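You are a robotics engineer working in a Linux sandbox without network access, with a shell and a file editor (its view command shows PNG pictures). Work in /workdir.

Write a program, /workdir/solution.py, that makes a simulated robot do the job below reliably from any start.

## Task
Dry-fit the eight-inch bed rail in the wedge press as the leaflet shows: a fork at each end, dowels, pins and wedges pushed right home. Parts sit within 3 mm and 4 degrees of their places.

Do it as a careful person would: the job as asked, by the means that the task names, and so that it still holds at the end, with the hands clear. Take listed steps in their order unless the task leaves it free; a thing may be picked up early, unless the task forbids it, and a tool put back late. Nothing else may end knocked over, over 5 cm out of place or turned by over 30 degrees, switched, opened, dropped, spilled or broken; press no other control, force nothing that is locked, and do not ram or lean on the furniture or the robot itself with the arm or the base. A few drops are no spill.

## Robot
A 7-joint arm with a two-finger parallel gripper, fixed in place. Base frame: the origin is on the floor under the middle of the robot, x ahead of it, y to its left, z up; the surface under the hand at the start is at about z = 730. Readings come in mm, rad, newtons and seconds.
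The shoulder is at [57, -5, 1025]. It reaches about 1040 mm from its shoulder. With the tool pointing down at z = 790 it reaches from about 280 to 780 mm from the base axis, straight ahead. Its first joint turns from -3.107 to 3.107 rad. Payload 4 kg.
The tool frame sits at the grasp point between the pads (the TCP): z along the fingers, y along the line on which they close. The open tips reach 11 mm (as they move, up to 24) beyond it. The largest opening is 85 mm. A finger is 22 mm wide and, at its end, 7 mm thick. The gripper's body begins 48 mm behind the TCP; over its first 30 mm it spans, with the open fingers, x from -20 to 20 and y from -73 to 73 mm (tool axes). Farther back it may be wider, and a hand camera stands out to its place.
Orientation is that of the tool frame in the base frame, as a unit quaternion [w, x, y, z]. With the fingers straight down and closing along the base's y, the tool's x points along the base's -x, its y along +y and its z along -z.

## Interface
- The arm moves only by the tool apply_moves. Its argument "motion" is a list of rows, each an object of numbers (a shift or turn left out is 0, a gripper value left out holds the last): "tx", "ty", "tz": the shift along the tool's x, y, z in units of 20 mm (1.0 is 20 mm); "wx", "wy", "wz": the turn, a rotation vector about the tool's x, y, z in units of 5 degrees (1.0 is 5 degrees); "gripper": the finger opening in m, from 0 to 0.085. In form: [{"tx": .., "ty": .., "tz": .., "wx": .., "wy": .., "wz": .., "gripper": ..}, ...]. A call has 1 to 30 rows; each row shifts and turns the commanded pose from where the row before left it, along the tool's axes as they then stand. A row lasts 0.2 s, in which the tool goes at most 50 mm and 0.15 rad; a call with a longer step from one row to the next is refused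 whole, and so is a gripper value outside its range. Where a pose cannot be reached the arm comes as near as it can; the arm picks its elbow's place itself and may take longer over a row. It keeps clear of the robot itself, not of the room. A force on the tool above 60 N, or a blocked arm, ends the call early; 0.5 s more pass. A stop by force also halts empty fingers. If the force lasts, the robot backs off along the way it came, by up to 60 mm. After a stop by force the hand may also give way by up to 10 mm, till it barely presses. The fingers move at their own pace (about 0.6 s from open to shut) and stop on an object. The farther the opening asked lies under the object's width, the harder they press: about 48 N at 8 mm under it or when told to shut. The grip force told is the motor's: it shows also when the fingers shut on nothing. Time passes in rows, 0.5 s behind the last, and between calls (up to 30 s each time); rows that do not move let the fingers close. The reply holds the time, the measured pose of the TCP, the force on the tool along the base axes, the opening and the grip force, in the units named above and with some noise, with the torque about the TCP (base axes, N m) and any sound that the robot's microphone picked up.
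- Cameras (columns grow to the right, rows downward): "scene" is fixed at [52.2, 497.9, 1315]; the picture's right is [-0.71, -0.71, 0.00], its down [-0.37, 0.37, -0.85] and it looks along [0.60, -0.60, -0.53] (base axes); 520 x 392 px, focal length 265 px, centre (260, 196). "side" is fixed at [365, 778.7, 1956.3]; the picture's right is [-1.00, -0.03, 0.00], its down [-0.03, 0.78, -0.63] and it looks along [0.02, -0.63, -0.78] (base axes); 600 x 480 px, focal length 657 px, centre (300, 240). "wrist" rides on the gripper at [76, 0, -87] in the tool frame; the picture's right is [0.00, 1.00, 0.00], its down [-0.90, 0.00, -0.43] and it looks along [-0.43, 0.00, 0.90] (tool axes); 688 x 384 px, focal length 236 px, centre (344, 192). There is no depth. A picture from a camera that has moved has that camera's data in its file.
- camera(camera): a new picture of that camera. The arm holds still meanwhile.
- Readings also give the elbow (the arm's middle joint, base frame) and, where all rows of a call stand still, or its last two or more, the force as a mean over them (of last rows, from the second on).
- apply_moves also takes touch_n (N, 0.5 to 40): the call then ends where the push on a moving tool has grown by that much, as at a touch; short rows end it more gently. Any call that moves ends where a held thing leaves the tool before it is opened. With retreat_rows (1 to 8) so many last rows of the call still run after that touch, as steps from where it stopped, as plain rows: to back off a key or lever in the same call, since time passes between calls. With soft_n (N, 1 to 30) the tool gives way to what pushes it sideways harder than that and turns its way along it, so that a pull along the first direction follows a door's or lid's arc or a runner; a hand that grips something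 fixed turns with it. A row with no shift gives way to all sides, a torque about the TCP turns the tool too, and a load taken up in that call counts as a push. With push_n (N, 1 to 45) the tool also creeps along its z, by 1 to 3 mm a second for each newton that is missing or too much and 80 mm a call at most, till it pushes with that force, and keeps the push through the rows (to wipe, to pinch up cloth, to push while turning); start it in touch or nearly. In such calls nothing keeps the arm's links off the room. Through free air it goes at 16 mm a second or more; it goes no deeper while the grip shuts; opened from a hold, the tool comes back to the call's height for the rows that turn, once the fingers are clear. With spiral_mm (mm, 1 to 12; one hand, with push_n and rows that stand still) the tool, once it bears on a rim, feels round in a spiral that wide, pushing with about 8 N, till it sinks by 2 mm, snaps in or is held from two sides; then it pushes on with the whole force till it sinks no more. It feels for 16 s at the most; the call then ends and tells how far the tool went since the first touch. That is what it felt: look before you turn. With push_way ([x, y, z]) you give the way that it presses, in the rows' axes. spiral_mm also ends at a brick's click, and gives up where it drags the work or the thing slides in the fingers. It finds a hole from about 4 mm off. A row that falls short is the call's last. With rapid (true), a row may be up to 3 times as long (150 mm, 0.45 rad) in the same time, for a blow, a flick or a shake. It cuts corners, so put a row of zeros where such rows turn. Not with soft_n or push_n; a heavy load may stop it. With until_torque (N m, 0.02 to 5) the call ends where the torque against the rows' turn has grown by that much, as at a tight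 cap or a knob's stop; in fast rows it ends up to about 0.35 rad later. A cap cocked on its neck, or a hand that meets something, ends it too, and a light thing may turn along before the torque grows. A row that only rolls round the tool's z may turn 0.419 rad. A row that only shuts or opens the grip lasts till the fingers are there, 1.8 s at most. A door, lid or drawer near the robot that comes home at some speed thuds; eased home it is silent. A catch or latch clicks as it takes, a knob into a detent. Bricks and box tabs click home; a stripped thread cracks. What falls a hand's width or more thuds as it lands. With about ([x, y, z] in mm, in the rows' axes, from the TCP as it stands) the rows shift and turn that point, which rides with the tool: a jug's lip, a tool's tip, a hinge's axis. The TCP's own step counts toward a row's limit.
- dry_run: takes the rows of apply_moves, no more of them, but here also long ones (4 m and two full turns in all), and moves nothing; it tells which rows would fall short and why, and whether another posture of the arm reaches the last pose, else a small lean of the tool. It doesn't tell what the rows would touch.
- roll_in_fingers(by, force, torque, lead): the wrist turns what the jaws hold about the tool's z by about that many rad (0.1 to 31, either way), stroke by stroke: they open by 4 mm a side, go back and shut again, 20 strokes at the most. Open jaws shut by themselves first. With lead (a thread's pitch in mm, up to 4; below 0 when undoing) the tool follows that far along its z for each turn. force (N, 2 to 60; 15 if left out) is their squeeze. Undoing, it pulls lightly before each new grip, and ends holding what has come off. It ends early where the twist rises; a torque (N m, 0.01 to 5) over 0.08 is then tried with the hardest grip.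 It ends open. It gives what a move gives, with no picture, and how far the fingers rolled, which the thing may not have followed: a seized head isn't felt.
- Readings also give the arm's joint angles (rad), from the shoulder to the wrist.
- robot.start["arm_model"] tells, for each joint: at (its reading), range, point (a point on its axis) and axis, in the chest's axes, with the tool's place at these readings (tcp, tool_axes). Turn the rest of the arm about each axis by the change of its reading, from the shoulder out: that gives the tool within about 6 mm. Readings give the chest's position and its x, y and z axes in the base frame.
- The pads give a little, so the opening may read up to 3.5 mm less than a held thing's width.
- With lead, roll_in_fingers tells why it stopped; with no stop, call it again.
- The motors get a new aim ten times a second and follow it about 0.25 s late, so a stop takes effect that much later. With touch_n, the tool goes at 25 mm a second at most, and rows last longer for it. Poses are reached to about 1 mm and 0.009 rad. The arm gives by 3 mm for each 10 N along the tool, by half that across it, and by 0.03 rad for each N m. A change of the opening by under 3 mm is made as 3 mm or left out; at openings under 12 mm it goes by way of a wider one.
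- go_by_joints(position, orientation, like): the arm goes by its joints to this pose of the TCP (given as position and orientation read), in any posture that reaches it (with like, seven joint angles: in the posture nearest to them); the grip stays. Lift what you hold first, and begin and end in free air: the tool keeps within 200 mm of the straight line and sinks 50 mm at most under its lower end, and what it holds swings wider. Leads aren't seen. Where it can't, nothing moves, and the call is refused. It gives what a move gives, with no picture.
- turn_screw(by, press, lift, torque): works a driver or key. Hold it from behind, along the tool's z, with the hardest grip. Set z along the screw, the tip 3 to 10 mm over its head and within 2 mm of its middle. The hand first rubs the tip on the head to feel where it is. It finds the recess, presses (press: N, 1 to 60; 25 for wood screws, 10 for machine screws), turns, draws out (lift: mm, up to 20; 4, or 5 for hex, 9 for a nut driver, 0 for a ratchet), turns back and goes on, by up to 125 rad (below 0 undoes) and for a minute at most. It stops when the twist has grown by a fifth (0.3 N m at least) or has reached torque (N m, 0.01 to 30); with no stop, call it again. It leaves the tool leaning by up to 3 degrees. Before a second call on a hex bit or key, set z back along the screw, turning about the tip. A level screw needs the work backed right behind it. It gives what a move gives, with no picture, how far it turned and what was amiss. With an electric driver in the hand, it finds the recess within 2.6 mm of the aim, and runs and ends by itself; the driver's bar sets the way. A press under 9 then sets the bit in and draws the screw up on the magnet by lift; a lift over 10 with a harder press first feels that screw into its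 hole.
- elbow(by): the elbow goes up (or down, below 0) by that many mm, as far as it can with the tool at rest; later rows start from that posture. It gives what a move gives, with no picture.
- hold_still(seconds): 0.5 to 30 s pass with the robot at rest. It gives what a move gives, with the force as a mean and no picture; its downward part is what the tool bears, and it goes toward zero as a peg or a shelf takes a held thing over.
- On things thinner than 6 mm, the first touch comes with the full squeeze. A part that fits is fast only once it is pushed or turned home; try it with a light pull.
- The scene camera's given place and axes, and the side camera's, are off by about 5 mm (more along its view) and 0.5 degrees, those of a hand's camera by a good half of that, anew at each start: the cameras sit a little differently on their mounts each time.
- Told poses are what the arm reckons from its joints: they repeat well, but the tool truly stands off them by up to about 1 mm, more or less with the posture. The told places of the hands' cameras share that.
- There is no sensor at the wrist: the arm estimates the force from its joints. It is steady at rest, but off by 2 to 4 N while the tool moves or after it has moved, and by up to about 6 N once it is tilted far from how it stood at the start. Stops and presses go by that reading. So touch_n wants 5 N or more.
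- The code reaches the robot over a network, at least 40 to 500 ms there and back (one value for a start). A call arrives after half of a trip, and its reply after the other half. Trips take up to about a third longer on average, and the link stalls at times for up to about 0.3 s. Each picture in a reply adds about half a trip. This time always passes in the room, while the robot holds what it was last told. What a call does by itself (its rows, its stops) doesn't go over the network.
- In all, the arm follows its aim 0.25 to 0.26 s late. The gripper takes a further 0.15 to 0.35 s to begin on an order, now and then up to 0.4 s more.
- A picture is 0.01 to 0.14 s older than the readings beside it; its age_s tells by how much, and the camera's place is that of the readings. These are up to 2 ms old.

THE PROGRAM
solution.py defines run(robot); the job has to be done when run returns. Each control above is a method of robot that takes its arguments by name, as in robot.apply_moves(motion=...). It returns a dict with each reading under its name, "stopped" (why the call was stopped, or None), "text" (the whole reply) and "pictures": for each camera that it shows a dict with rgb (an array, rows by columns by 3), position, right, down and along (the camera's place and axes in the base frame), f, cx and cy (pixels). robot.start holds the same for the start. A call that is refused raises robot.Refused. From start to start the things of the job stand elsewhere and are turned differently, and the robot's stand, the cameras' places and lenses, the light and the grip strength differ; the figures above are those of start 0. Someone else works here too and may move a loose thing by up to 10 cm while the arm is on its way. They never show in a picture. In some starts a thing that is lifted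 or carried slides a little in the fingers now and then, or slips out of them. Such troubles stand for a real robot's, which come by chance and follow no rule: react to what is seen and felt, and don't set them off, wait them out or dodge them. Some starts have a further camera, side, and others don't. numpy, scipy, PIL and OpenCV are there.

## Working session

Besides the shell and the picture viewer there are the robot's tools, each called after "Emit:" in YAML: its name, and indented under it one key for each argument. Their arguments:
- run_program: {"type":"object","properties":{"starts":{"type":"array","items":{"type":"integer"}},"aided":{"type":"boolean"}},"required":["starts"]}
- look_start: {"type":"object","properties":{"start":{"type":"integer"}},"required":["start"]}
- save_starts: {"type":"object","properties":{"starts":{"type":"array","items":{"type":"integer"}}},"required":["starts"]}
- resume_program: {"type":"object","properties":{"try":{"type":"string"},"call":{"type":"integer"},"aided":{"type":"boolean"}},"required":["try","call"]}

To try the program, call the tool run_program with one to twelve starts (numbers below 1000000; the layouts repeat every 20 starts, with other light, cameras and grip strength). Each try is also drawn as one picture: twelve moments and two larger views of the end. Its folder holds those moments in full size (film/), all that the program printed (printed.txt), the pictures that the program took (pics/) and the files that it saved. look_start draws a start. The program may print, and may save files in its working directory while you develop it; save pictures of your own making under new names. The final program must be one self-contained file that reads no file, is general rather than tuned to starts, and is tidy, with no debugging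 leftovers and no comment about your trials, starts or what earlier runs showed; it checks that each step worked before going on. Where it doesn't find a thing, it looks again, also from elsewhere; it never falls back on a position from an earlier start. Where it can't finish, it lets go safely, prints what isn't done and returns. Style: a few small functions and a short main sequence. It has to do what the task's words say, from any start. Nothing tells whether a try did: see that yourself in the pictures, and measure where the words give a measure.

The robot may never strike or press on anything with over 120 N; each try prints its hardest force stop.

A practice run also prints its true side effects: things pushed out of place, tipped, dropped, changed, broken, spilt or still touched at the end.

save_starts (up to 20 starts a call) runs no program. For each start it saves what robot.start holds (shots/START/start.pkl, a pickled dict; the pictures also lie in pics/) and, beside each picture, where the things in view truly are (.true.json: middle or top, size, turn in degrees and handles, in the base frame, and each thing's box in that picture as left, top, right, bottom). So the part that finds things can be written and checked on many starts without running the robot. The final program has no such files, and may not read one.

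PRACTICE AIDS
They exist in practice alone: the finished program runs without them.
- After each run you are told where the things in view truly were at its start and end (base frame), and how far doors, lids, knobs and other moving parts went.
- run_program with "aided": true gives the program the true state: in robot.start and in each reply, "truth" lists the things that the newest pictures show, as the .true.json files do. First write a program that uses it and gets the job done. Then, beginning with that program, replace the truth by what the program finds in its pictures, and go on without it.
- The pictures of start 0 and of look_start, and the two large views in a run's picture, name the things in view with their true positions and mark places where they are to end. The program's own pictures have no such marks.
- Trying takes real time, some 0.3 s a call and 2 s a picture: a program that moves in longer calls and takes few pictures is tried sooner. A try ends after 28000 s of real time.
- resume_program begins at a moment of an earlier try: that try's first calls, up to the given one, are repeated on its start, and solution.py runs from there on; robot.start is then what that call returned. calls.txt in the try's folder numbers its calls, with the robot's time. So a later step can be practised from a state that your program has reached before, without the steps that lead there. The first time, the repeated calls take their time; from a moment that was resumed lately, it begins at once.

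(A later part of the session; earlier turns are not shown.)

View /workdir/v/m_side0.png

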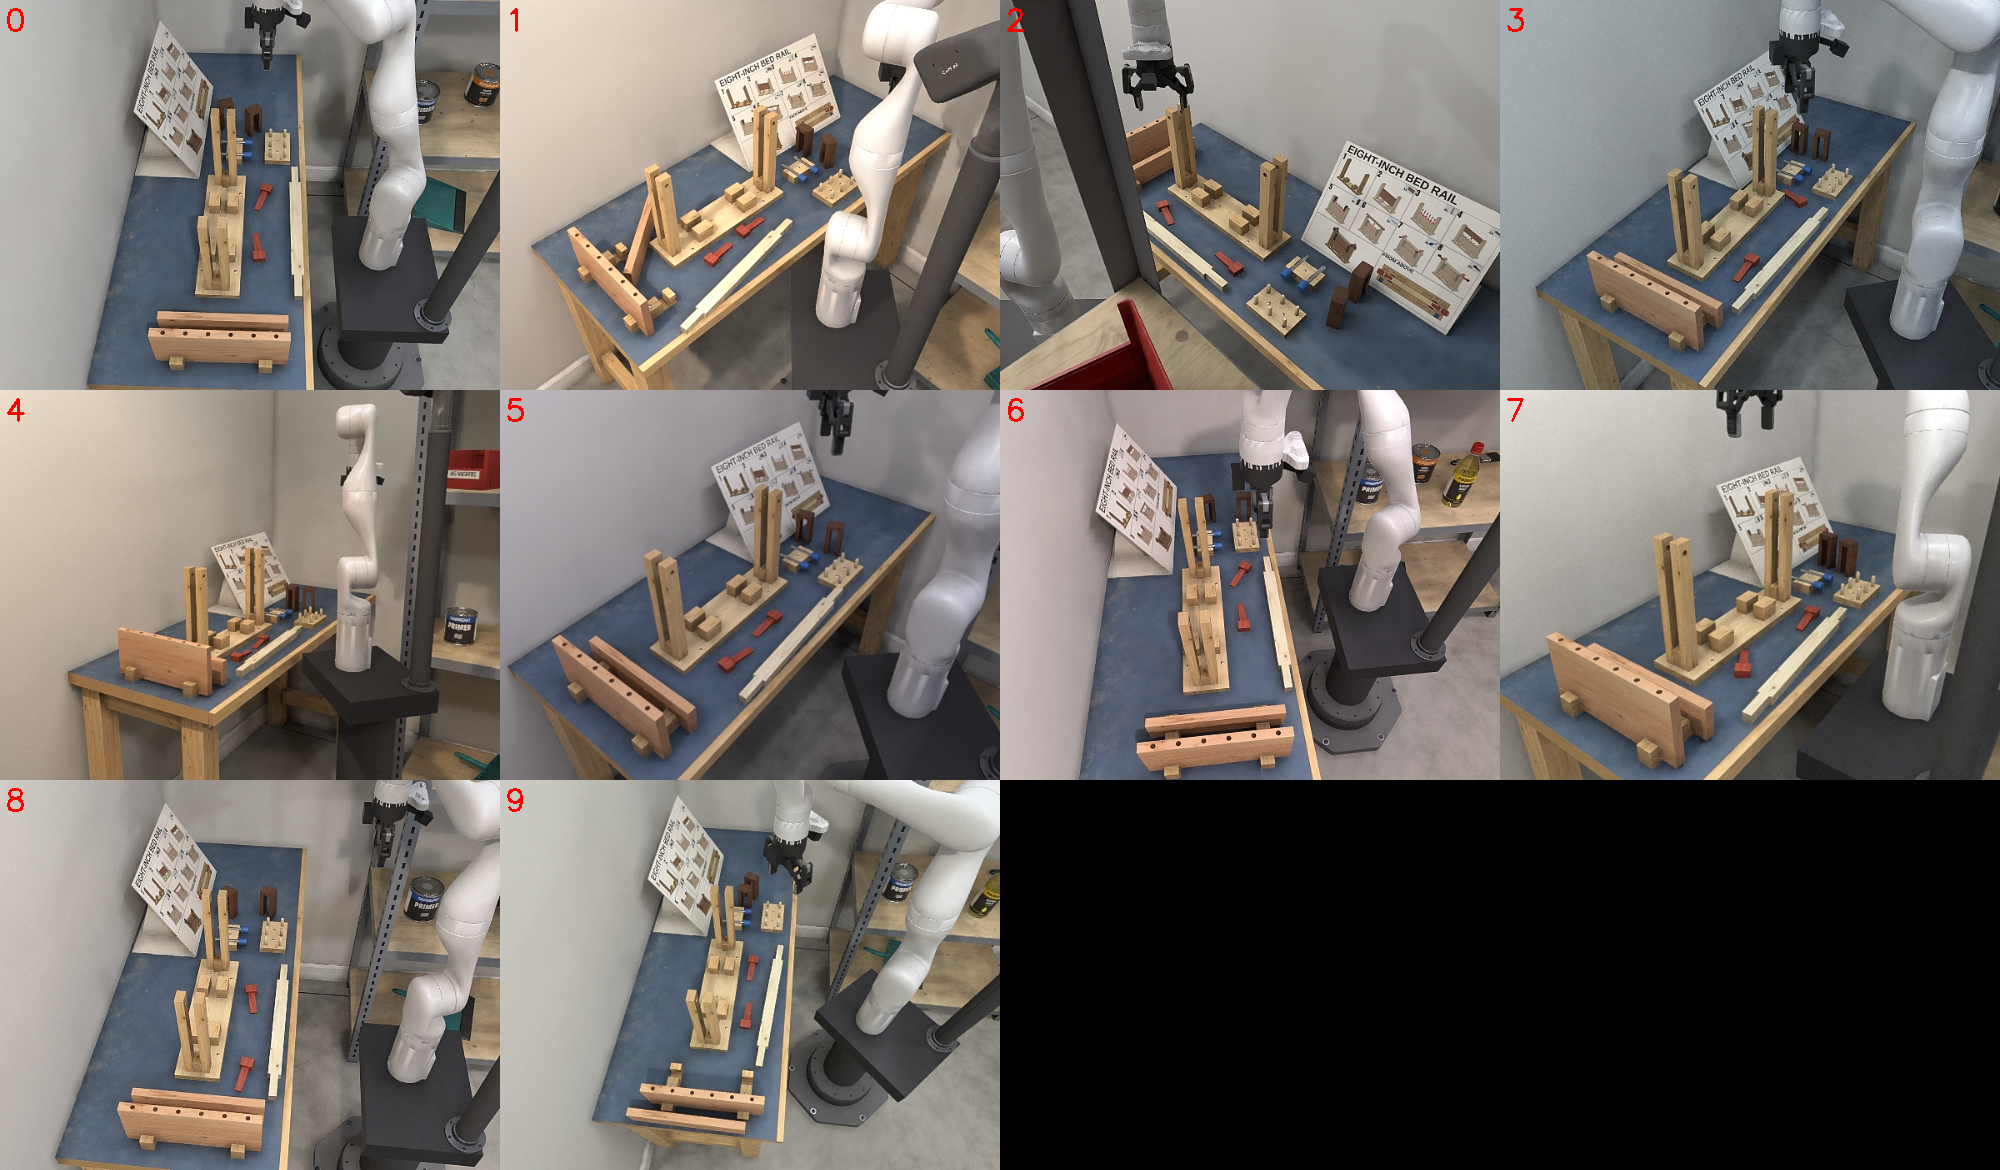

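View /workdir/v/m_side1.png

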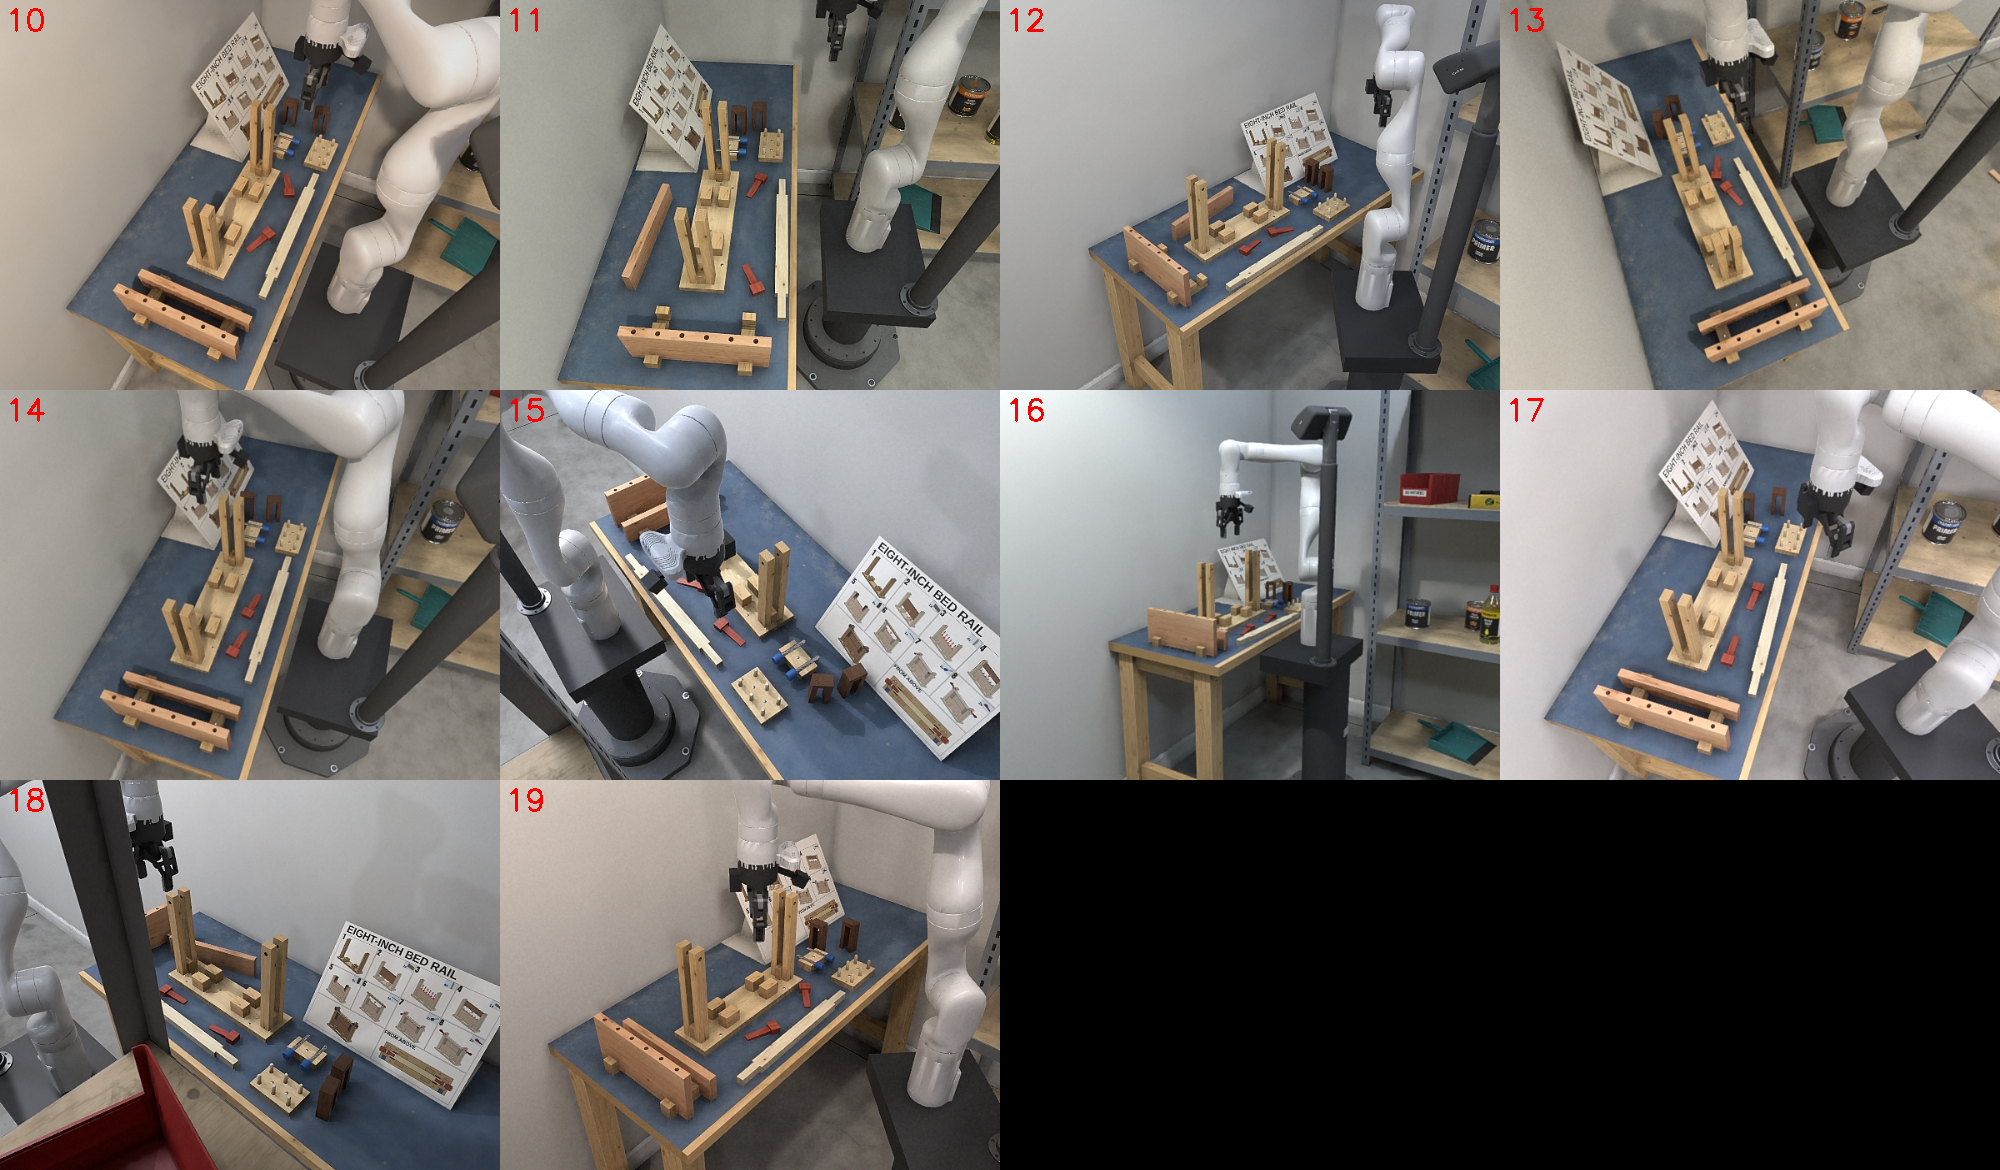

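```bash
cd /workdir; cat > base.py <<'E'
import numpy as np, cv2, pickle
from scipy.spatial.transform import Rotation as Rot
def pose(r):
    q=r['orientation']; return np.array(r['position'],float), Rot.from_quat([q[1],q[2],q[3],q[0]]).as_matrix()
def Rz(a): return Rot.from_euler('z',a,degrees=True).as_matrix()
def Ry(a): return Rot.from_euler('y',a,degrees=True).as_matrix()
def Rx(a): return Rot.from_euler('x',a,degrees=True).as_matrix()
DOWN=np.diag([-1.,1,-1])
class Arm:
    def __init__(s,robot):
        s.robot=robot; s.r=robot.start; s.p,s.R=pose(s.r); s.n=0
    def move(s,p,R=None,step=40,turn=0.13,**kw):
        p=np.array(p,float); R=s.R if R is None else R
        rv=Rot.from_matrix(s.R.T@R).as_rotvec()
        n=max(1,int(np.ceil(max(np.linalg.norm(p-s.p)/step,np.linalg.norm(rv)/turn))))
        d=(p-s.p)/n; Rc=s.R; rows=[]
        for i in range(n):
            t=Rc.T@d/20; w=np.degrees(rv/n)/5
            rows.append(dict(tx=t[0],ty=t[1],tz=t[2],wx=w[0],wy=w[1],wz=w[2]))
            Rc=Rc@Rot.from_rotvec(rv/n).as_matrix()
        for i in range(0,n,30):
            s.r=s.robot.apply_moves(motion=[{k:float(v) for k,v in r.items()} for r in rows[i:i+30]],**kw)
        s.p,s.R=p,R
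        pm,Rm=pose(s.r)
        print('move',p.round(1),'err',(pm-p).round(1),np.degrees(Rot.from_matrix(Rm@R.T).as_rotvec()).round(2),s.r['stopped'],s.r['wrist_force'],s.r['joint angles'],list(s.r.get('pictures',{})))
        return s.r
    def shot(s,name,cam='wrist'):
        r=s.robot.camera(camera=cam)
        pickle.dump(r,open(name+'.pkl','wb'))
        return r
CAM=np.array([76,0,-87.])
E
cat > t1.py <<'E'
def run(robot):
    print([m for m in dir(robot) if not m.startswith('_')])
    a=Arm(robot)
    c=np.array([629,-479,853.]); n=np.array([-0.82,0,0.57]); up=np.array([0.57,0,0.82])
    R=DOWN
    R=Ry(-30)@DOWN
    r=a.move(c+n*300-R@CAM,R)
    print(r['text'])
    a.shot('leaf')
    R=Ry(-45)@DOWN
    for i,v in enumerate([80,0,-70]):
        for j,u in enumerate([140,0,-140] if i%2==0 else [-140,0,140]):
            a.move(c+n*165+up*(v)+[0,u,0]-R@CAM,R)
            a.shot(f'leaf{i}{j}')
    a.move([400,-400,1150],DOWN)
E
cat base.py t1.py > solution.py
```

```text
(no output)
```

Emit:
run_program:
  starts: [0]
  aided: true

```text
start 0: the program ran to its end; ended at 25 s after 21 calls; force stops 0; side effects: none; picture: runs/003_start0/film.png
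truly, at the start (base frame, mm): wide cherry board middle [445.0, 296.0, 805.0], turned 0.0 degrees; narrow cherry board middle [445.0, 224.0, 773.0], turned 0.0 degrees; shouldered batten middle [268.0, -85.0, 741.0], turned -90.0 degrees; walnut fork middle [396.0, -468.0, 782.0], turned 128.0 degrees; steel pin middle [445.0, -344.0, 755.0], turned -90.0 degrees; red wedge middle [371.0, -20.0, 740.0], turned 98.0 degrees; walnut fork middle [484.0, -497.0, 782.0], turned -67.0 degrees; steel pin middle [445.0, -397.0, 755.0], turned -90.0 degrees; red wedge middle [361.0, -191.0, 740.0], turned -109.0 degrees; fluted dowel middle [298.0, -346.0, 756.0], turned -90.0 degrees; fluted dowel middle [298.0, -390.0, 756.0], turned -90.0 degrees; fluted dowel middle [298.0, -434.0, 756.0], turned -90.0 degrees; fluted dowel middle [342.0, -346.0, 756.0], turned -90.0 degrees; fluted dowel middle [342.0, -390.0, 756.0], turned -90.0 degrees; fluted dowel middle [342.0, -434.0, 756.0], turned -90.0 degrees
truly, at the end (base frame, mm): wide cherry board middle [445.0, 296.0, 805.0], turned 0.0 degrees; narrow cherry board middle [445.0, 224.0, 773.0], turned 0.0 degrees; shouldered batten middle [268.0, -85.0, 741.0], turned -90.0 degrees; walnut fork middle [396.0, -468.0, 782.0], turned 128.0 degrees; steel pin middle [445.0, -344.0, 755.0], turned -90.0 degrees; red wedge middle [371.0, -20.0, 740.0], turned 98.0 degrees; walnut fork middle [484.0, -497.0, 782.0], turned -67.0 degrees; steel pin middle [445.0, -397.0, 755.0], turned -90.0 degrees; red wedge middle [361.0, -191.0, 740.0], turned -109.0 degrees; fluted dowel middle [298.0, -346.0, 756.0], turned -90.0 degrees; fluted dowel middle [298.0, -390.0, 756.0], turned -90.0 degrees; fluted dowel middle [298.0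, -434.0, 756.0], turned -90.0 degrees; fluted dowel middle [342.0, -346.0, 756.0], turned -90.0 degrees; fluted dowel middle [342.0, -390.0, 756.0], turned -90.0 degrees; fluted dowel middle [342.0, -434.0, 756.0], turned -90.0 degrees; rail leaflet middle [641.0, -476.0, 863.0], turned -91.0 degrees
['Refused', 'start']
move [ 492.3 -479.   986.7] err [0.5 0.4 0.4] [ 0.03  0.2  -0.11] None [-0.3, 0.9, -0.4] [-0.92, 0.658, 0.234, 1.257, -0.691, 1.082, -1.77] []
time_s: 2.1
position: [492.8, -478.6, 987.1]
orientation: [0.257, 0.001, 0.966, 0.0]
wrist_force: [-0.3, 0.9, -0.4]
wrist_torque: [-0.07, -0.02, 0.01]
opening: 85.1
gripper_force: 0.0
joint angles: [-0.92, 0.658, 0.234, 1.257, -0.691, 1.082, -1.77]
elbow: [212.0, -209.0, 1356.9]
joints allow a turn about the tool's z of: [1.396, -5.76]
chest position: [0.0, -0.1, 1024.8]
chest axes: [[1.0, 0.0, 0.0], [0.0, 1.0, 0.0], [0.0, 0.0, 1.0]]
move [ 654.6 -339.  1004.9] err [-0.6  0.1 -0.2] [-0.15  0.33  0.06] None [-0.5, 1.5, -1.1] [-0.71, 0.579, 0.04, 1.497, -0.937, 0.654, -1.754] []
move [ 654.6 -479.  1004.9] err [-0.1  0.2 -0.2] [0.02 0.33 0.26] None [-0.3, 1.0, -0.5] [-0.857, 0.82, 0.117, 1.031, -0.876, 0.953, -1.817] []
move [ 654.6 -619.  1004.9] err [-0.2 17.4 -1.1] [ 0.03 -0.03 -0.36] None [-1.2, 1.4, -1.5] [-1.011, 1.276, 0.183, 0.049, -0.84, 1.379, -2.147] []
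move [ 609.  -619.   939.3] err [-0.7 17.8 -1. ] [ 0.03 -0.18 -0.36] None [0.6, 2.1, 0.8] [-1.04, 1.1, 0.112, 0.66, -0.887, 1.112, -1.775] []
move [ 609.  -479.   939.3] err [-0.1 18.3 -1.5] [-0.17 -0.18 -0.19] None [-1.5, 2.1, -1.2] [-0.948, 0.787, 0.007, 1.34, -0.993, 0.763, -1.531] []
move [ 609.  -339.   939.3] err [-0.8 17.3 -1.4] [-0.38 -0.18 -0.28] None [0.5, 2.8, 0.7] [-0.866, 0.595, -0.136, 1.754, -1.203, 0.475, -1.347] []
move [ 569.1 -339.   881.9] err [ 0.4 17.5 -1.3] [-0.26 -0.28  0.02] None [0.2, 2.4, 0.3] [-1.182, 0.728, -0.513, 1.881, -1.361, 0.251, -0.976] []
move [ 569.1 -479.   881.9] err [-0.7 17.5 -1.6] [ 0.   -0.18  0.  ] None [0.4, 4.2, -0.2] [-1.112, 0.841, -0.175, 1.47, -1.004, 0.632, -1.339] []
move [ 569.1 -619.   881.9] err [-0.7 17.8 -1.1] [-0.15 -0.18  0.06] None [1.7, 2.2, 2.1] [-1.127, 1.101, -0.01, 0.852, -0.859, 0.988, -1.595] []
move [ 400. -400. 1150.] err [-1.2 18.1 -1.6] [-0.11 -0.46 -0.11] None [-0.6, 0.7, -1.8] [-0.689, 0.499, 0.339, 0.881, -0.169, 1.775, -2.19] []
```

```bash
cd /workdir; ls runs/003_start0 runs/003_start0/pics; cat runs/003_start0/calls.txt | cut -c1-200 | head
```

```text
runs/003_start0:
calls.txt
film
film.png
leaf.pkl
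leaf00.pkl
leaf01.pkl
leaf02.pkl
leaf10.pkl
leaf11.pkl
leaf12.pkl
leaf20.pkl
leaf21.pkl
leaf22.pkl
pics
printed.txt
solution.py

runs/003_start0/pics:
000_scene.json
000_scene.png
000_side.json
000_side.png
000_wrist.json
000_wrist.png
002_wrist.json
002_wrist.png
004_wrist.json
004_wrist.png
007_wrist.json
007_wrist.png
009_wrist.json
009_wrist.png
011_wrist.json
011_wrist.png
014_wrist.json
014_wrist.png
016_wrist.json
016_wrist.png
019_wrist.json
019_wrist.png
021_wrist.json
021_wrist.png
023_wrist.json
023_wrist.png
1 2.1 s apply_moves
2 2.3 s camera
3 4.5 s apply_moves
4 4.7 s camera
5 6.5 s apply_moves
6 6.7 s camera
7 9.1 s apply_moves
8 9.3 s camera
9 11.4 s apply_moves
10 11.6 s camera
```

```bash
cd /workdir; cat > rect.py <<'E'
import pickle,numpy as np,cv2
def proj(c,P):
    d=P-c['position']; z=d@c['along']
    return np.stack([c['cx']+c['f']*(d@c['right'])/z, c['cy']+c['f']*(d@c['down'])/z],-1)
c0=np.array([641,-476,863.]); up=np.array([0.57,0,0.82]); rt=np.array([-0.017,-1,0])
S=4
u,v=np.meshgrid(np.arange(-230,230,1/S),np.arange(170,-170,-1/S))
P=c0+u[...,None]*rt+v[...,None]*up
for n in ['leaf','leaf00','leaf01','leaf02','leaf10','leaf11','leaf12','leaf20','leaf21','leaf22']:
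    c=pickle.load(open(f'runs/003_start0/{n}.pkl','rb'))['pictures']['wrist']
    m=proj(c,P).astype(np.float32)
    cv2.imwrite(f'v/{n}.png',cv2.remap(c['rgb'][...,::-1],m[...,0],m[...,1],cv2.INTER_CUBIC))
    cv2.imwrite(f'v/{n}_raw.png',cv2.resize(c['rgb'][::-1,::-1,::-1],None,fx=2.6,fy=2.6,interpolation=cv2.INTER_CUBIC))
E
python3 rect.py
```

```text
(no output)
```

View /workdir/v/leaf01_raw.png

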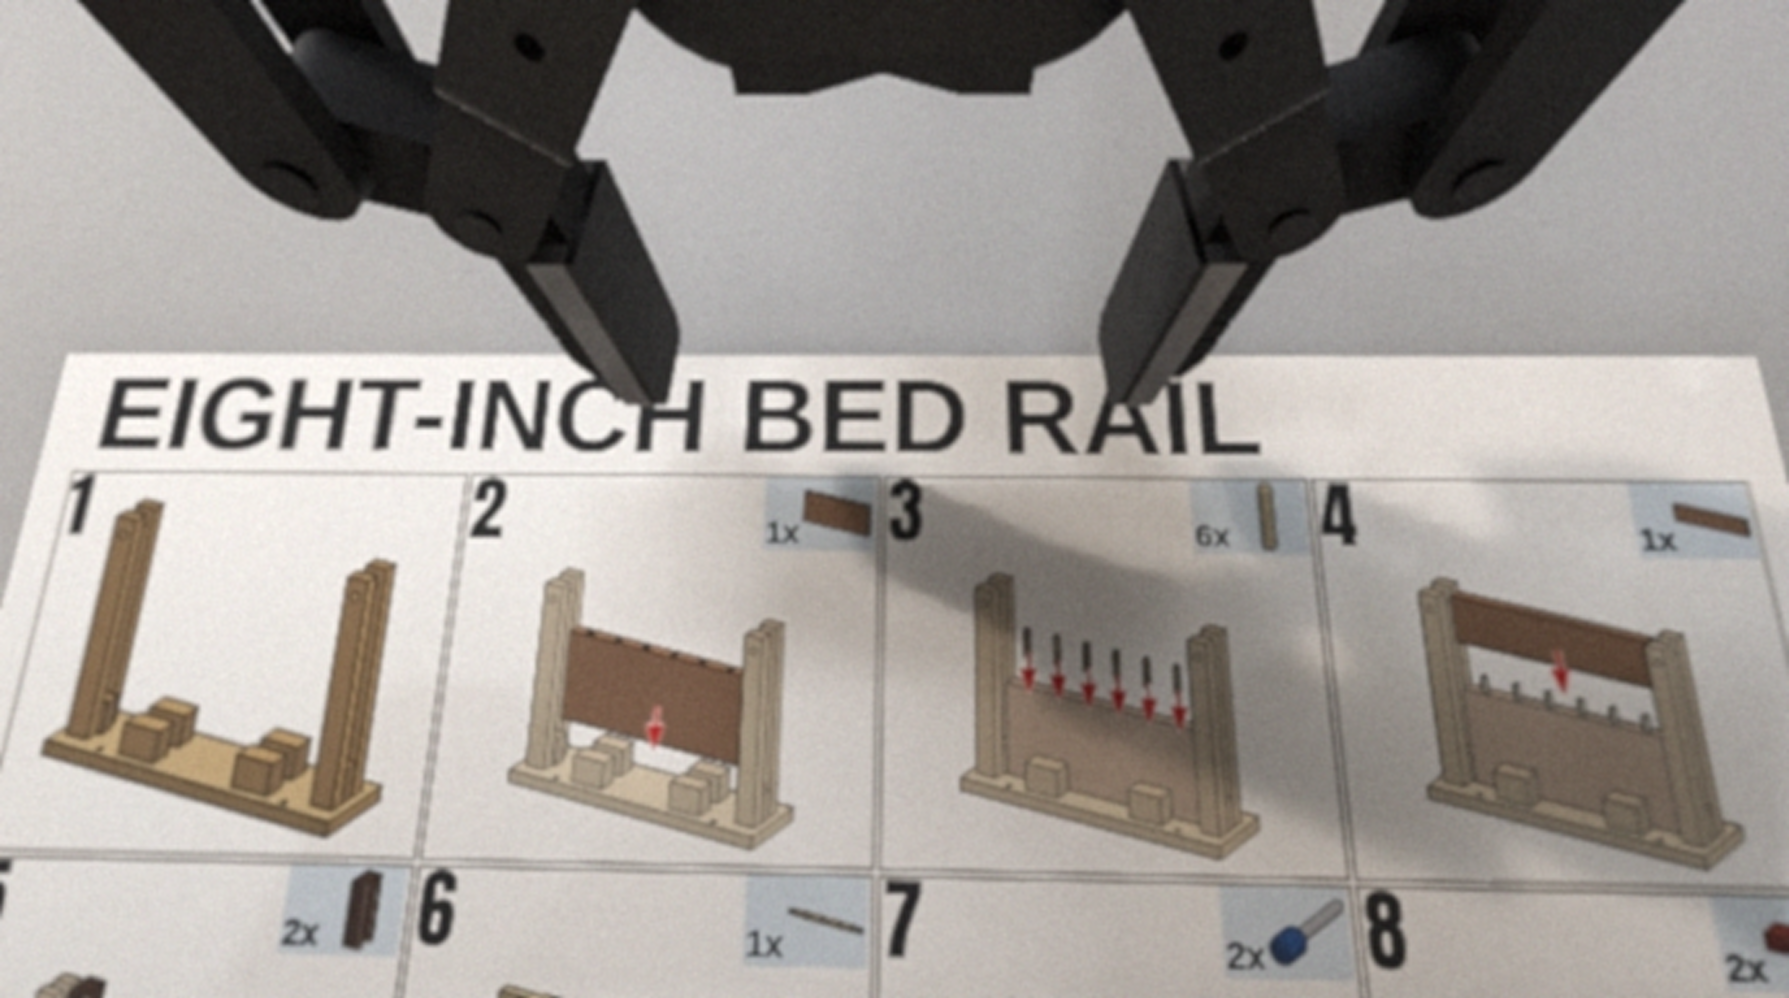

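View /workdir/v/leaf11_raw.png

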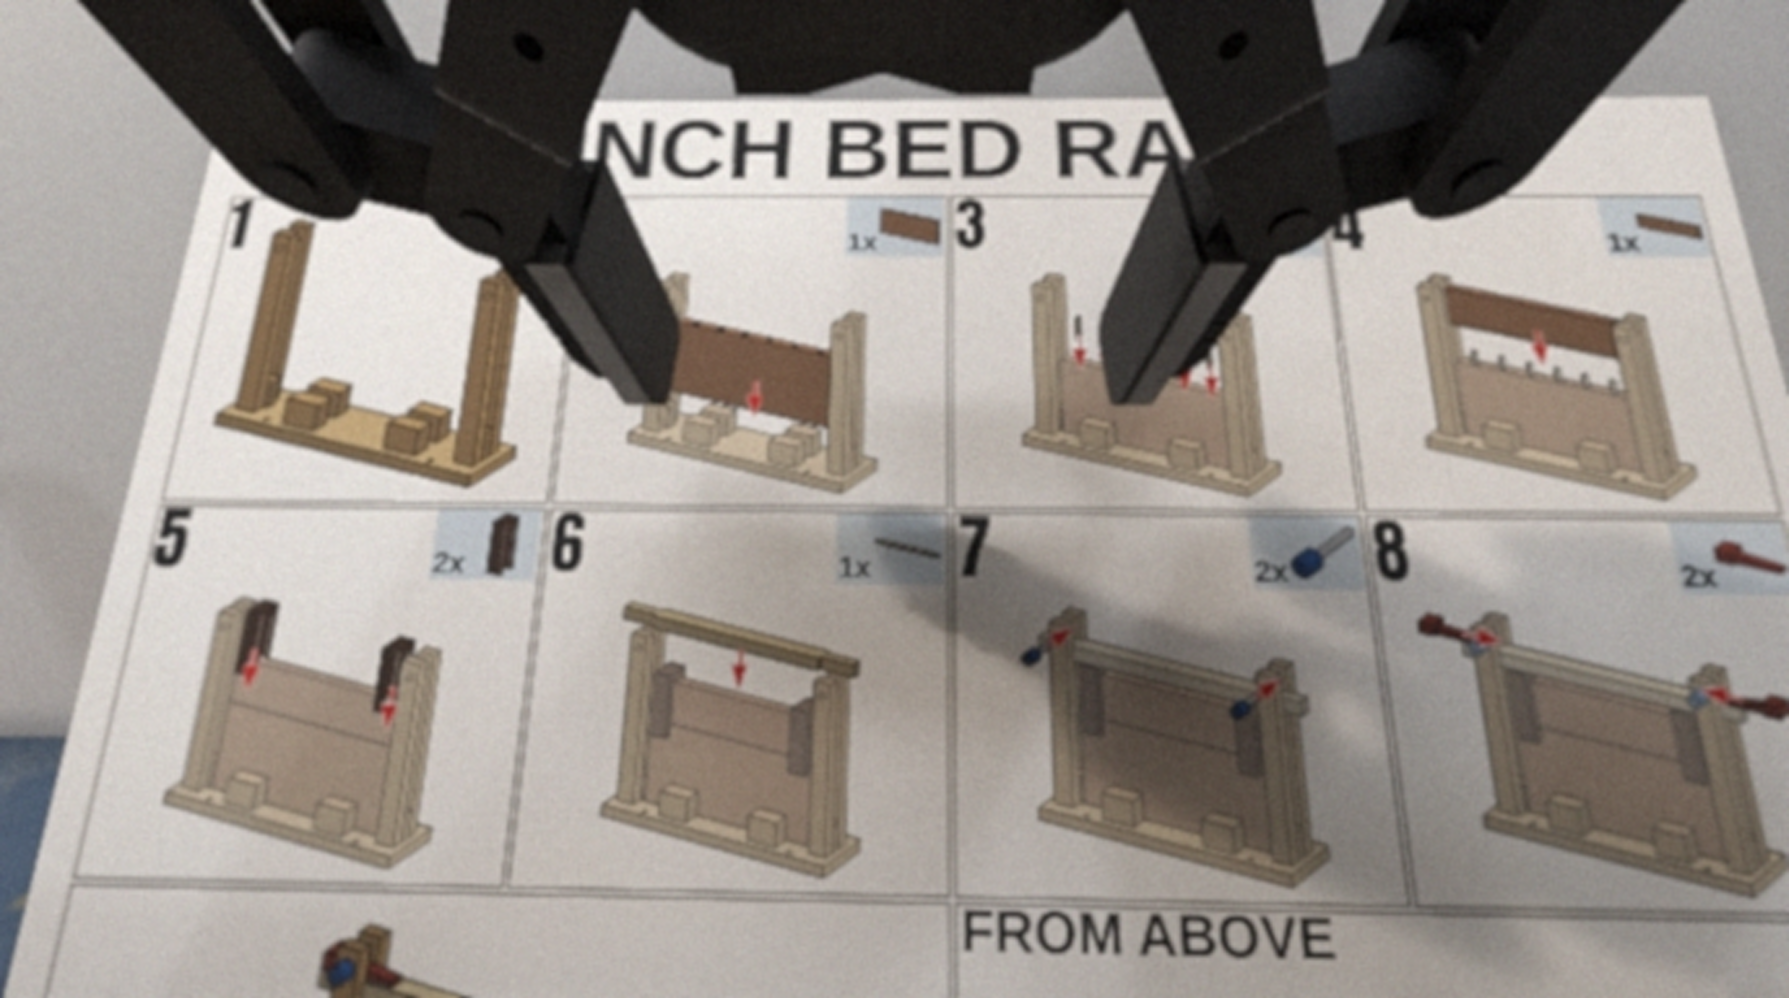

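View /workdir/v/leaf21_raw.png

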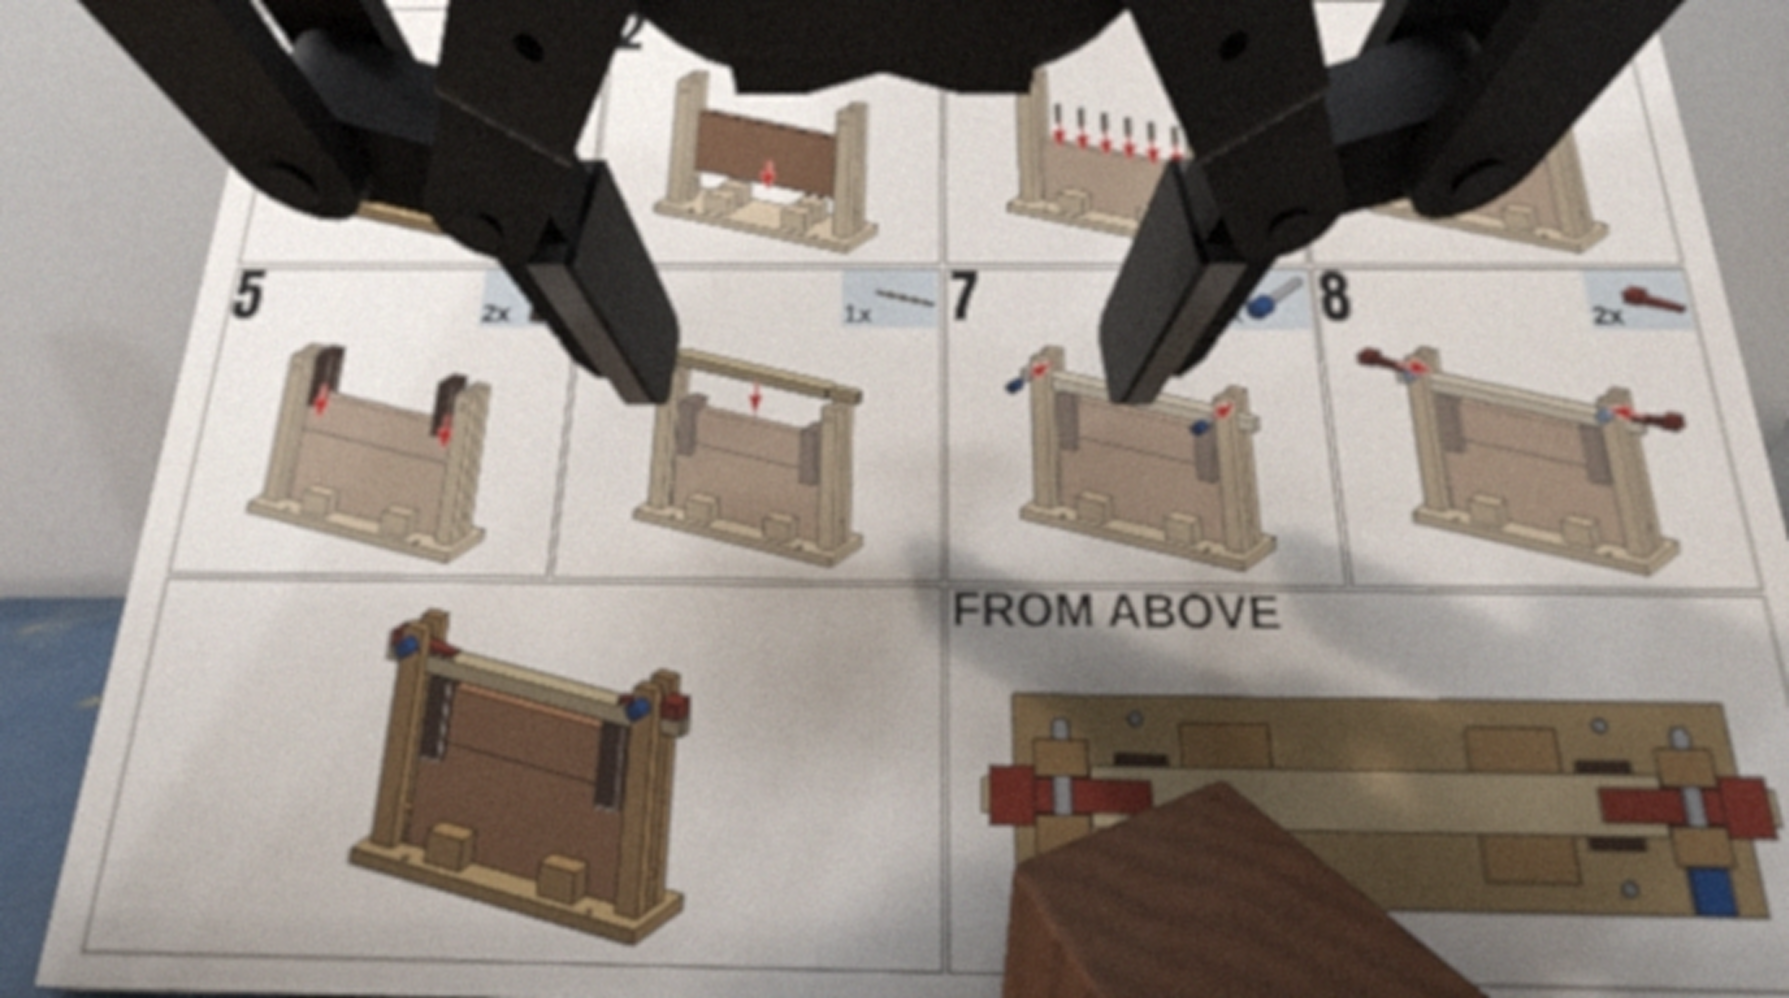

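```bash
cd /workdir; python3 -c "
import cv2,numpy as np
a=cv2.imread('v/leaf22.png'); b=cv2.imread('v/leaf20.png'); c=cv2.imread('v/leaf21.png')
cv2.imwrite('v/t.png',np.vstack([cv2.resize(a[880:1360,880:1840],None,fx=1.7,fy=1.7,interpolation=cv2.INTER_CUBIC),cv2.resize(b[880:1360,0:960],None,fx=1.7,fy=1.7,interpolation=cv2.INTER_CUBIC)]))
"
```

```text
(no output)
```

View /workdir/v/t.png

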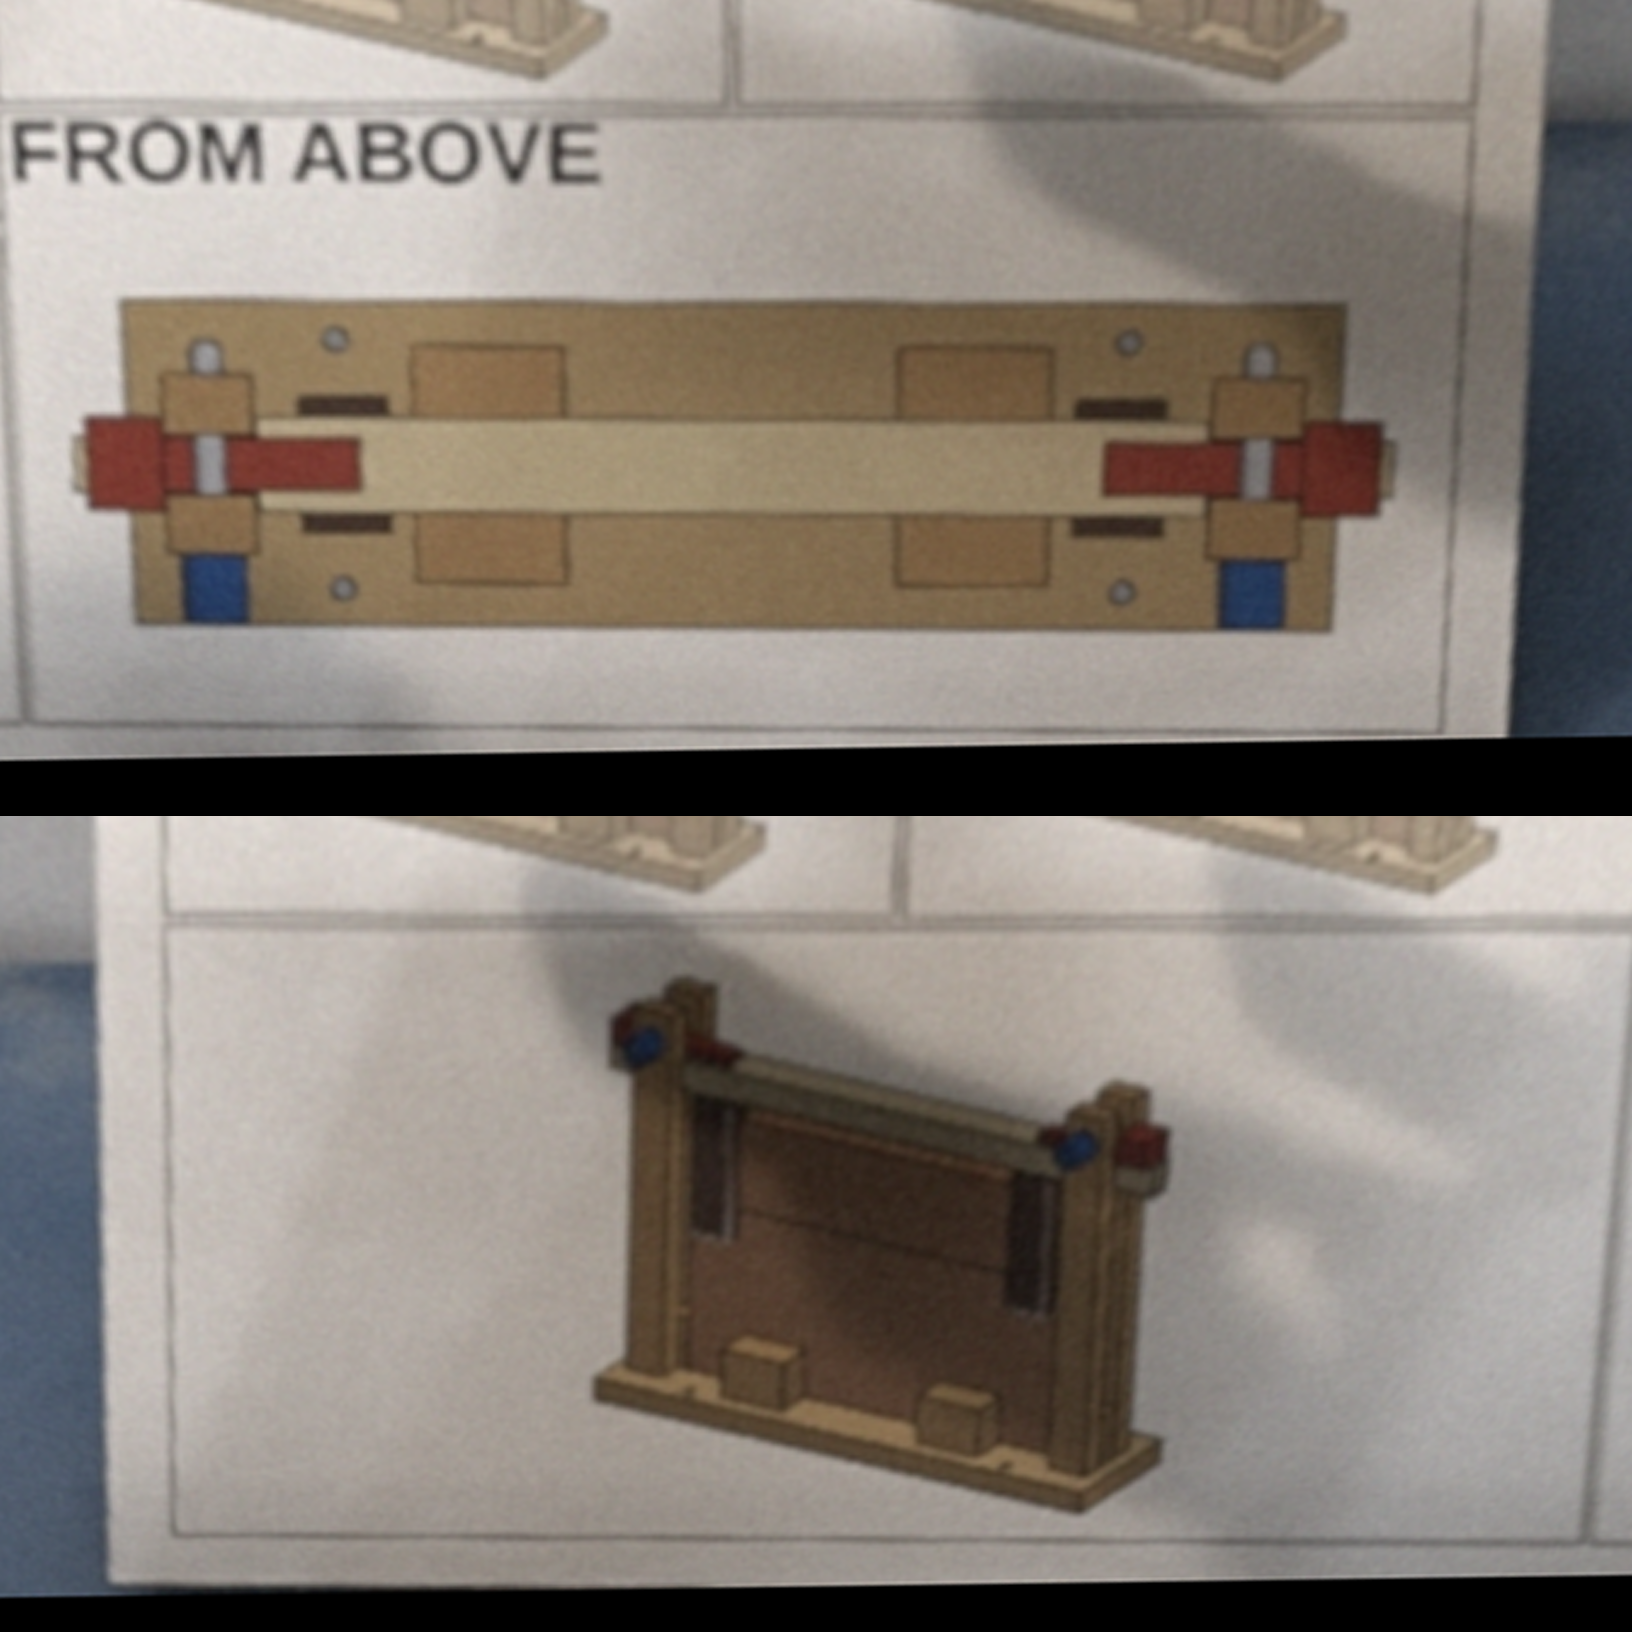

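```bash
cd /workdir; python3 -c "
import json
S=set()
for s in range(20):
  for c in ['scene','side','wrist']:
    for x in json.load(open(f'shots/{s}/pics/000_{c}.true.json'))['things']: S.add((x['name'],tuple(x['size']),x['tilt'],tuple(x['foot_top_z']),tuple(sorted(set(x)-{'box'}))))
for x in sorted(S): print(x)
"
cat > base.py <<'E'
import numpy as np, cv2, pickle
from scipy.spatial.transform import Rotation as Rot
def pose(r):
    q=r['orientation']; return np.array(r['position'],float), Rot.from_quat([q[1],q[2],q[3],q[0]]).as_matrix()
def Rz(a): return Rot.from_euler('z',a,degrees=True).as_matrix()
def Ry(a): return Rot.from_euler('y',a,degrees=True).as_matrix()
def Rx(a): return Rot.from_euler('x',a,degrees=True).as_matrix()
def TR(psi,t=0,s=0): return Rz(psi)@np.diag([1.,-1,-1])@Ry(t)@Rx(s)
def wrap(a): return (a+180)%360-180
def az(p): return np.degrees(np.arctan2(p[1],p[0]-60))
CAM=np.array([76,0,-87.])
class Arm:
    def __init__(s,robot):
        s.robot=robot; s.r=robot.start; s.n=0
        p,R=pose(s.r); s.psi=az(p)+np.degrees(s.r['joint angles'][6]); s.psi+=wrap(np.degrees(np.arctan2(R[1,0],R[0,0]))-s.psi); s.t=0
    def send(s,way,**kw):
        p,R=pose(s.r); rows=[]
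        for p2,R2 in way:
            t=R.T@(p2-p)/20; w=np.degrees(Rot.from_matrix(R.T@R2).as_rotvec())/5
            rows.append(dict(zip(['tx','ty','tz','wx','wy','wz'],map(float,[*t,*w])))); p,R=p2,R2
        for i in range(0,len(rows),30):
            s.r=s.robot.apply_moves(motion=rows[i:i+30],**kw)
    def move(s,p,psi=None,t=0,step=40,turn=7,**kw):
        p=np.array(p,float); psi=s.psi if psi is None else az(p)+wrap(psi-az(p))
        p0,R0=pose(s.r)
        n=max(1,int(np.ceil(max(np.linalg.norm(p-p0)/step,np.hypot(psi-s.psi,t-s.t)/turn))))
        s.send([(p0+(p-p0)*k,TR(s.psi+(psi-s.psi)*k,s.t+(t-s.t)*k)) for k in np.arange(1,n+1)/n],**kw)
        s.psi,s.t=psi,t
        pm,Rm=pose(s.r)
        print('move',p.round(1),round(psi),t,'err',(pm-p).round(1),np.degrees(Rot.from_matrix(Rm@TR(psi,t).T).as_rotvec()).round(2),s.r['stopped'],s.r['wrist_force'],s.r['joint angles'])
        return s.r
    def shot(s,name=None,cam='wrist'):
        r=s.robot.camera(camera=cam)
        if name is None: name=f's{s.n:02d}'; s.n+=1
        pickle.dump(r,open(name+'.pkl','wb'))
        return r
E
cat > t1.py <<'E'
def run(robot):
    a=Arm(robot)
    V=[((445,-240,1080),-180,0),((430,-240,1080),-135,0),((445,-200,1070),-90,0),((445,-100,1070),-90,10),((445,0,1070),-90,0),((445,110,1070),-90,20),
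       ((445,110,1070),0,0),((445,-60,1070),0,10),((445,-240,1070),0,0),((445,-240,1070),90,20),((445,-60,1070),90,0),((445,110,1070),90,0),
       ((445,260,1070),90,20),((445,260,930),90,20),((445,270,930),0,10),((470,260,930),150,0),((445,260,1070),90,20),
       ((445,-60,1070),90,0),((445,-60,920),90,-10),((445,-60,920),90,-30),((445,-60,920),0,0),((445,-60,920),-90,-10),((445,-60,860),-90,0),((445,-60,860),-180,0),
       ((360,-190,830),-180,0),((350,-170,800),-90,0),((340,-250,1000),-180,-30),((340,-330,900),-180,0),((330,-390,830),-180,0),((330,-390,830),-90,20),
       ((400,-370,870),-180,0),((445,-390,870),-90,20),((400,-470,880),-180,-20),((445,-470,900),-90,0),((400,-400,1100),-90,0)]
    for p,psi,t in V:
        a.move(p,psi,t); print(a.n,end=' '); a.shot()
E
cat base.py t1.py > solution.py
```

```text
('fluted dowel', (10.0, 10.0, 44.0), 0, (734.0, 778.0), ('centre', 'foot_top_z', 'name', 'size', 'tilt', 'yaw'))
('narrow cherry board', (300.0, 20.0, 70.0), 0, (730.0, 800.0), ('centre', 'foot_top_z', 'name', 'size', 'tilt', 'yaw'))
('narrow cherry board', (300.0, 20.0, 70.0), 0, (738.0, 808.0), ('centre', 'foot_top_z', 'name', 'size', 'tilt', 'yaw'))
('red wedge', (91.0, 32.0, 20.0), 0, (730.0, 750.0), ('centre', 'foot_top_z', 'name', 'size', 'tilt', 'yaw'))
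('shouldered batten', (436.0, 32.0, 22.0), 0, (730.0, 752.0), ('centre', 'foot_top_z', 'name', 'size', 'tilt', 'yaw'))
('steel pin', (22.0, 96.0, 22.0), 5, (743.0, 767.0), ('centre', 'foot_top_z', 'name', 'size', 'tilt', 'yaw'))
('walnut fork', (30.0, 46.0, 104.0), 0, (730.0, 834.0), ('centre', 'foot_top_z', 'name', 'size', 'tilt', 'yaw'))
('wide cherry board', (300.0, 20.0, 133.0), 0, (738.0, 871.0), ('centre', 'foot_top_z', 'name', 'size', 'tilt', 'yaw'))
```

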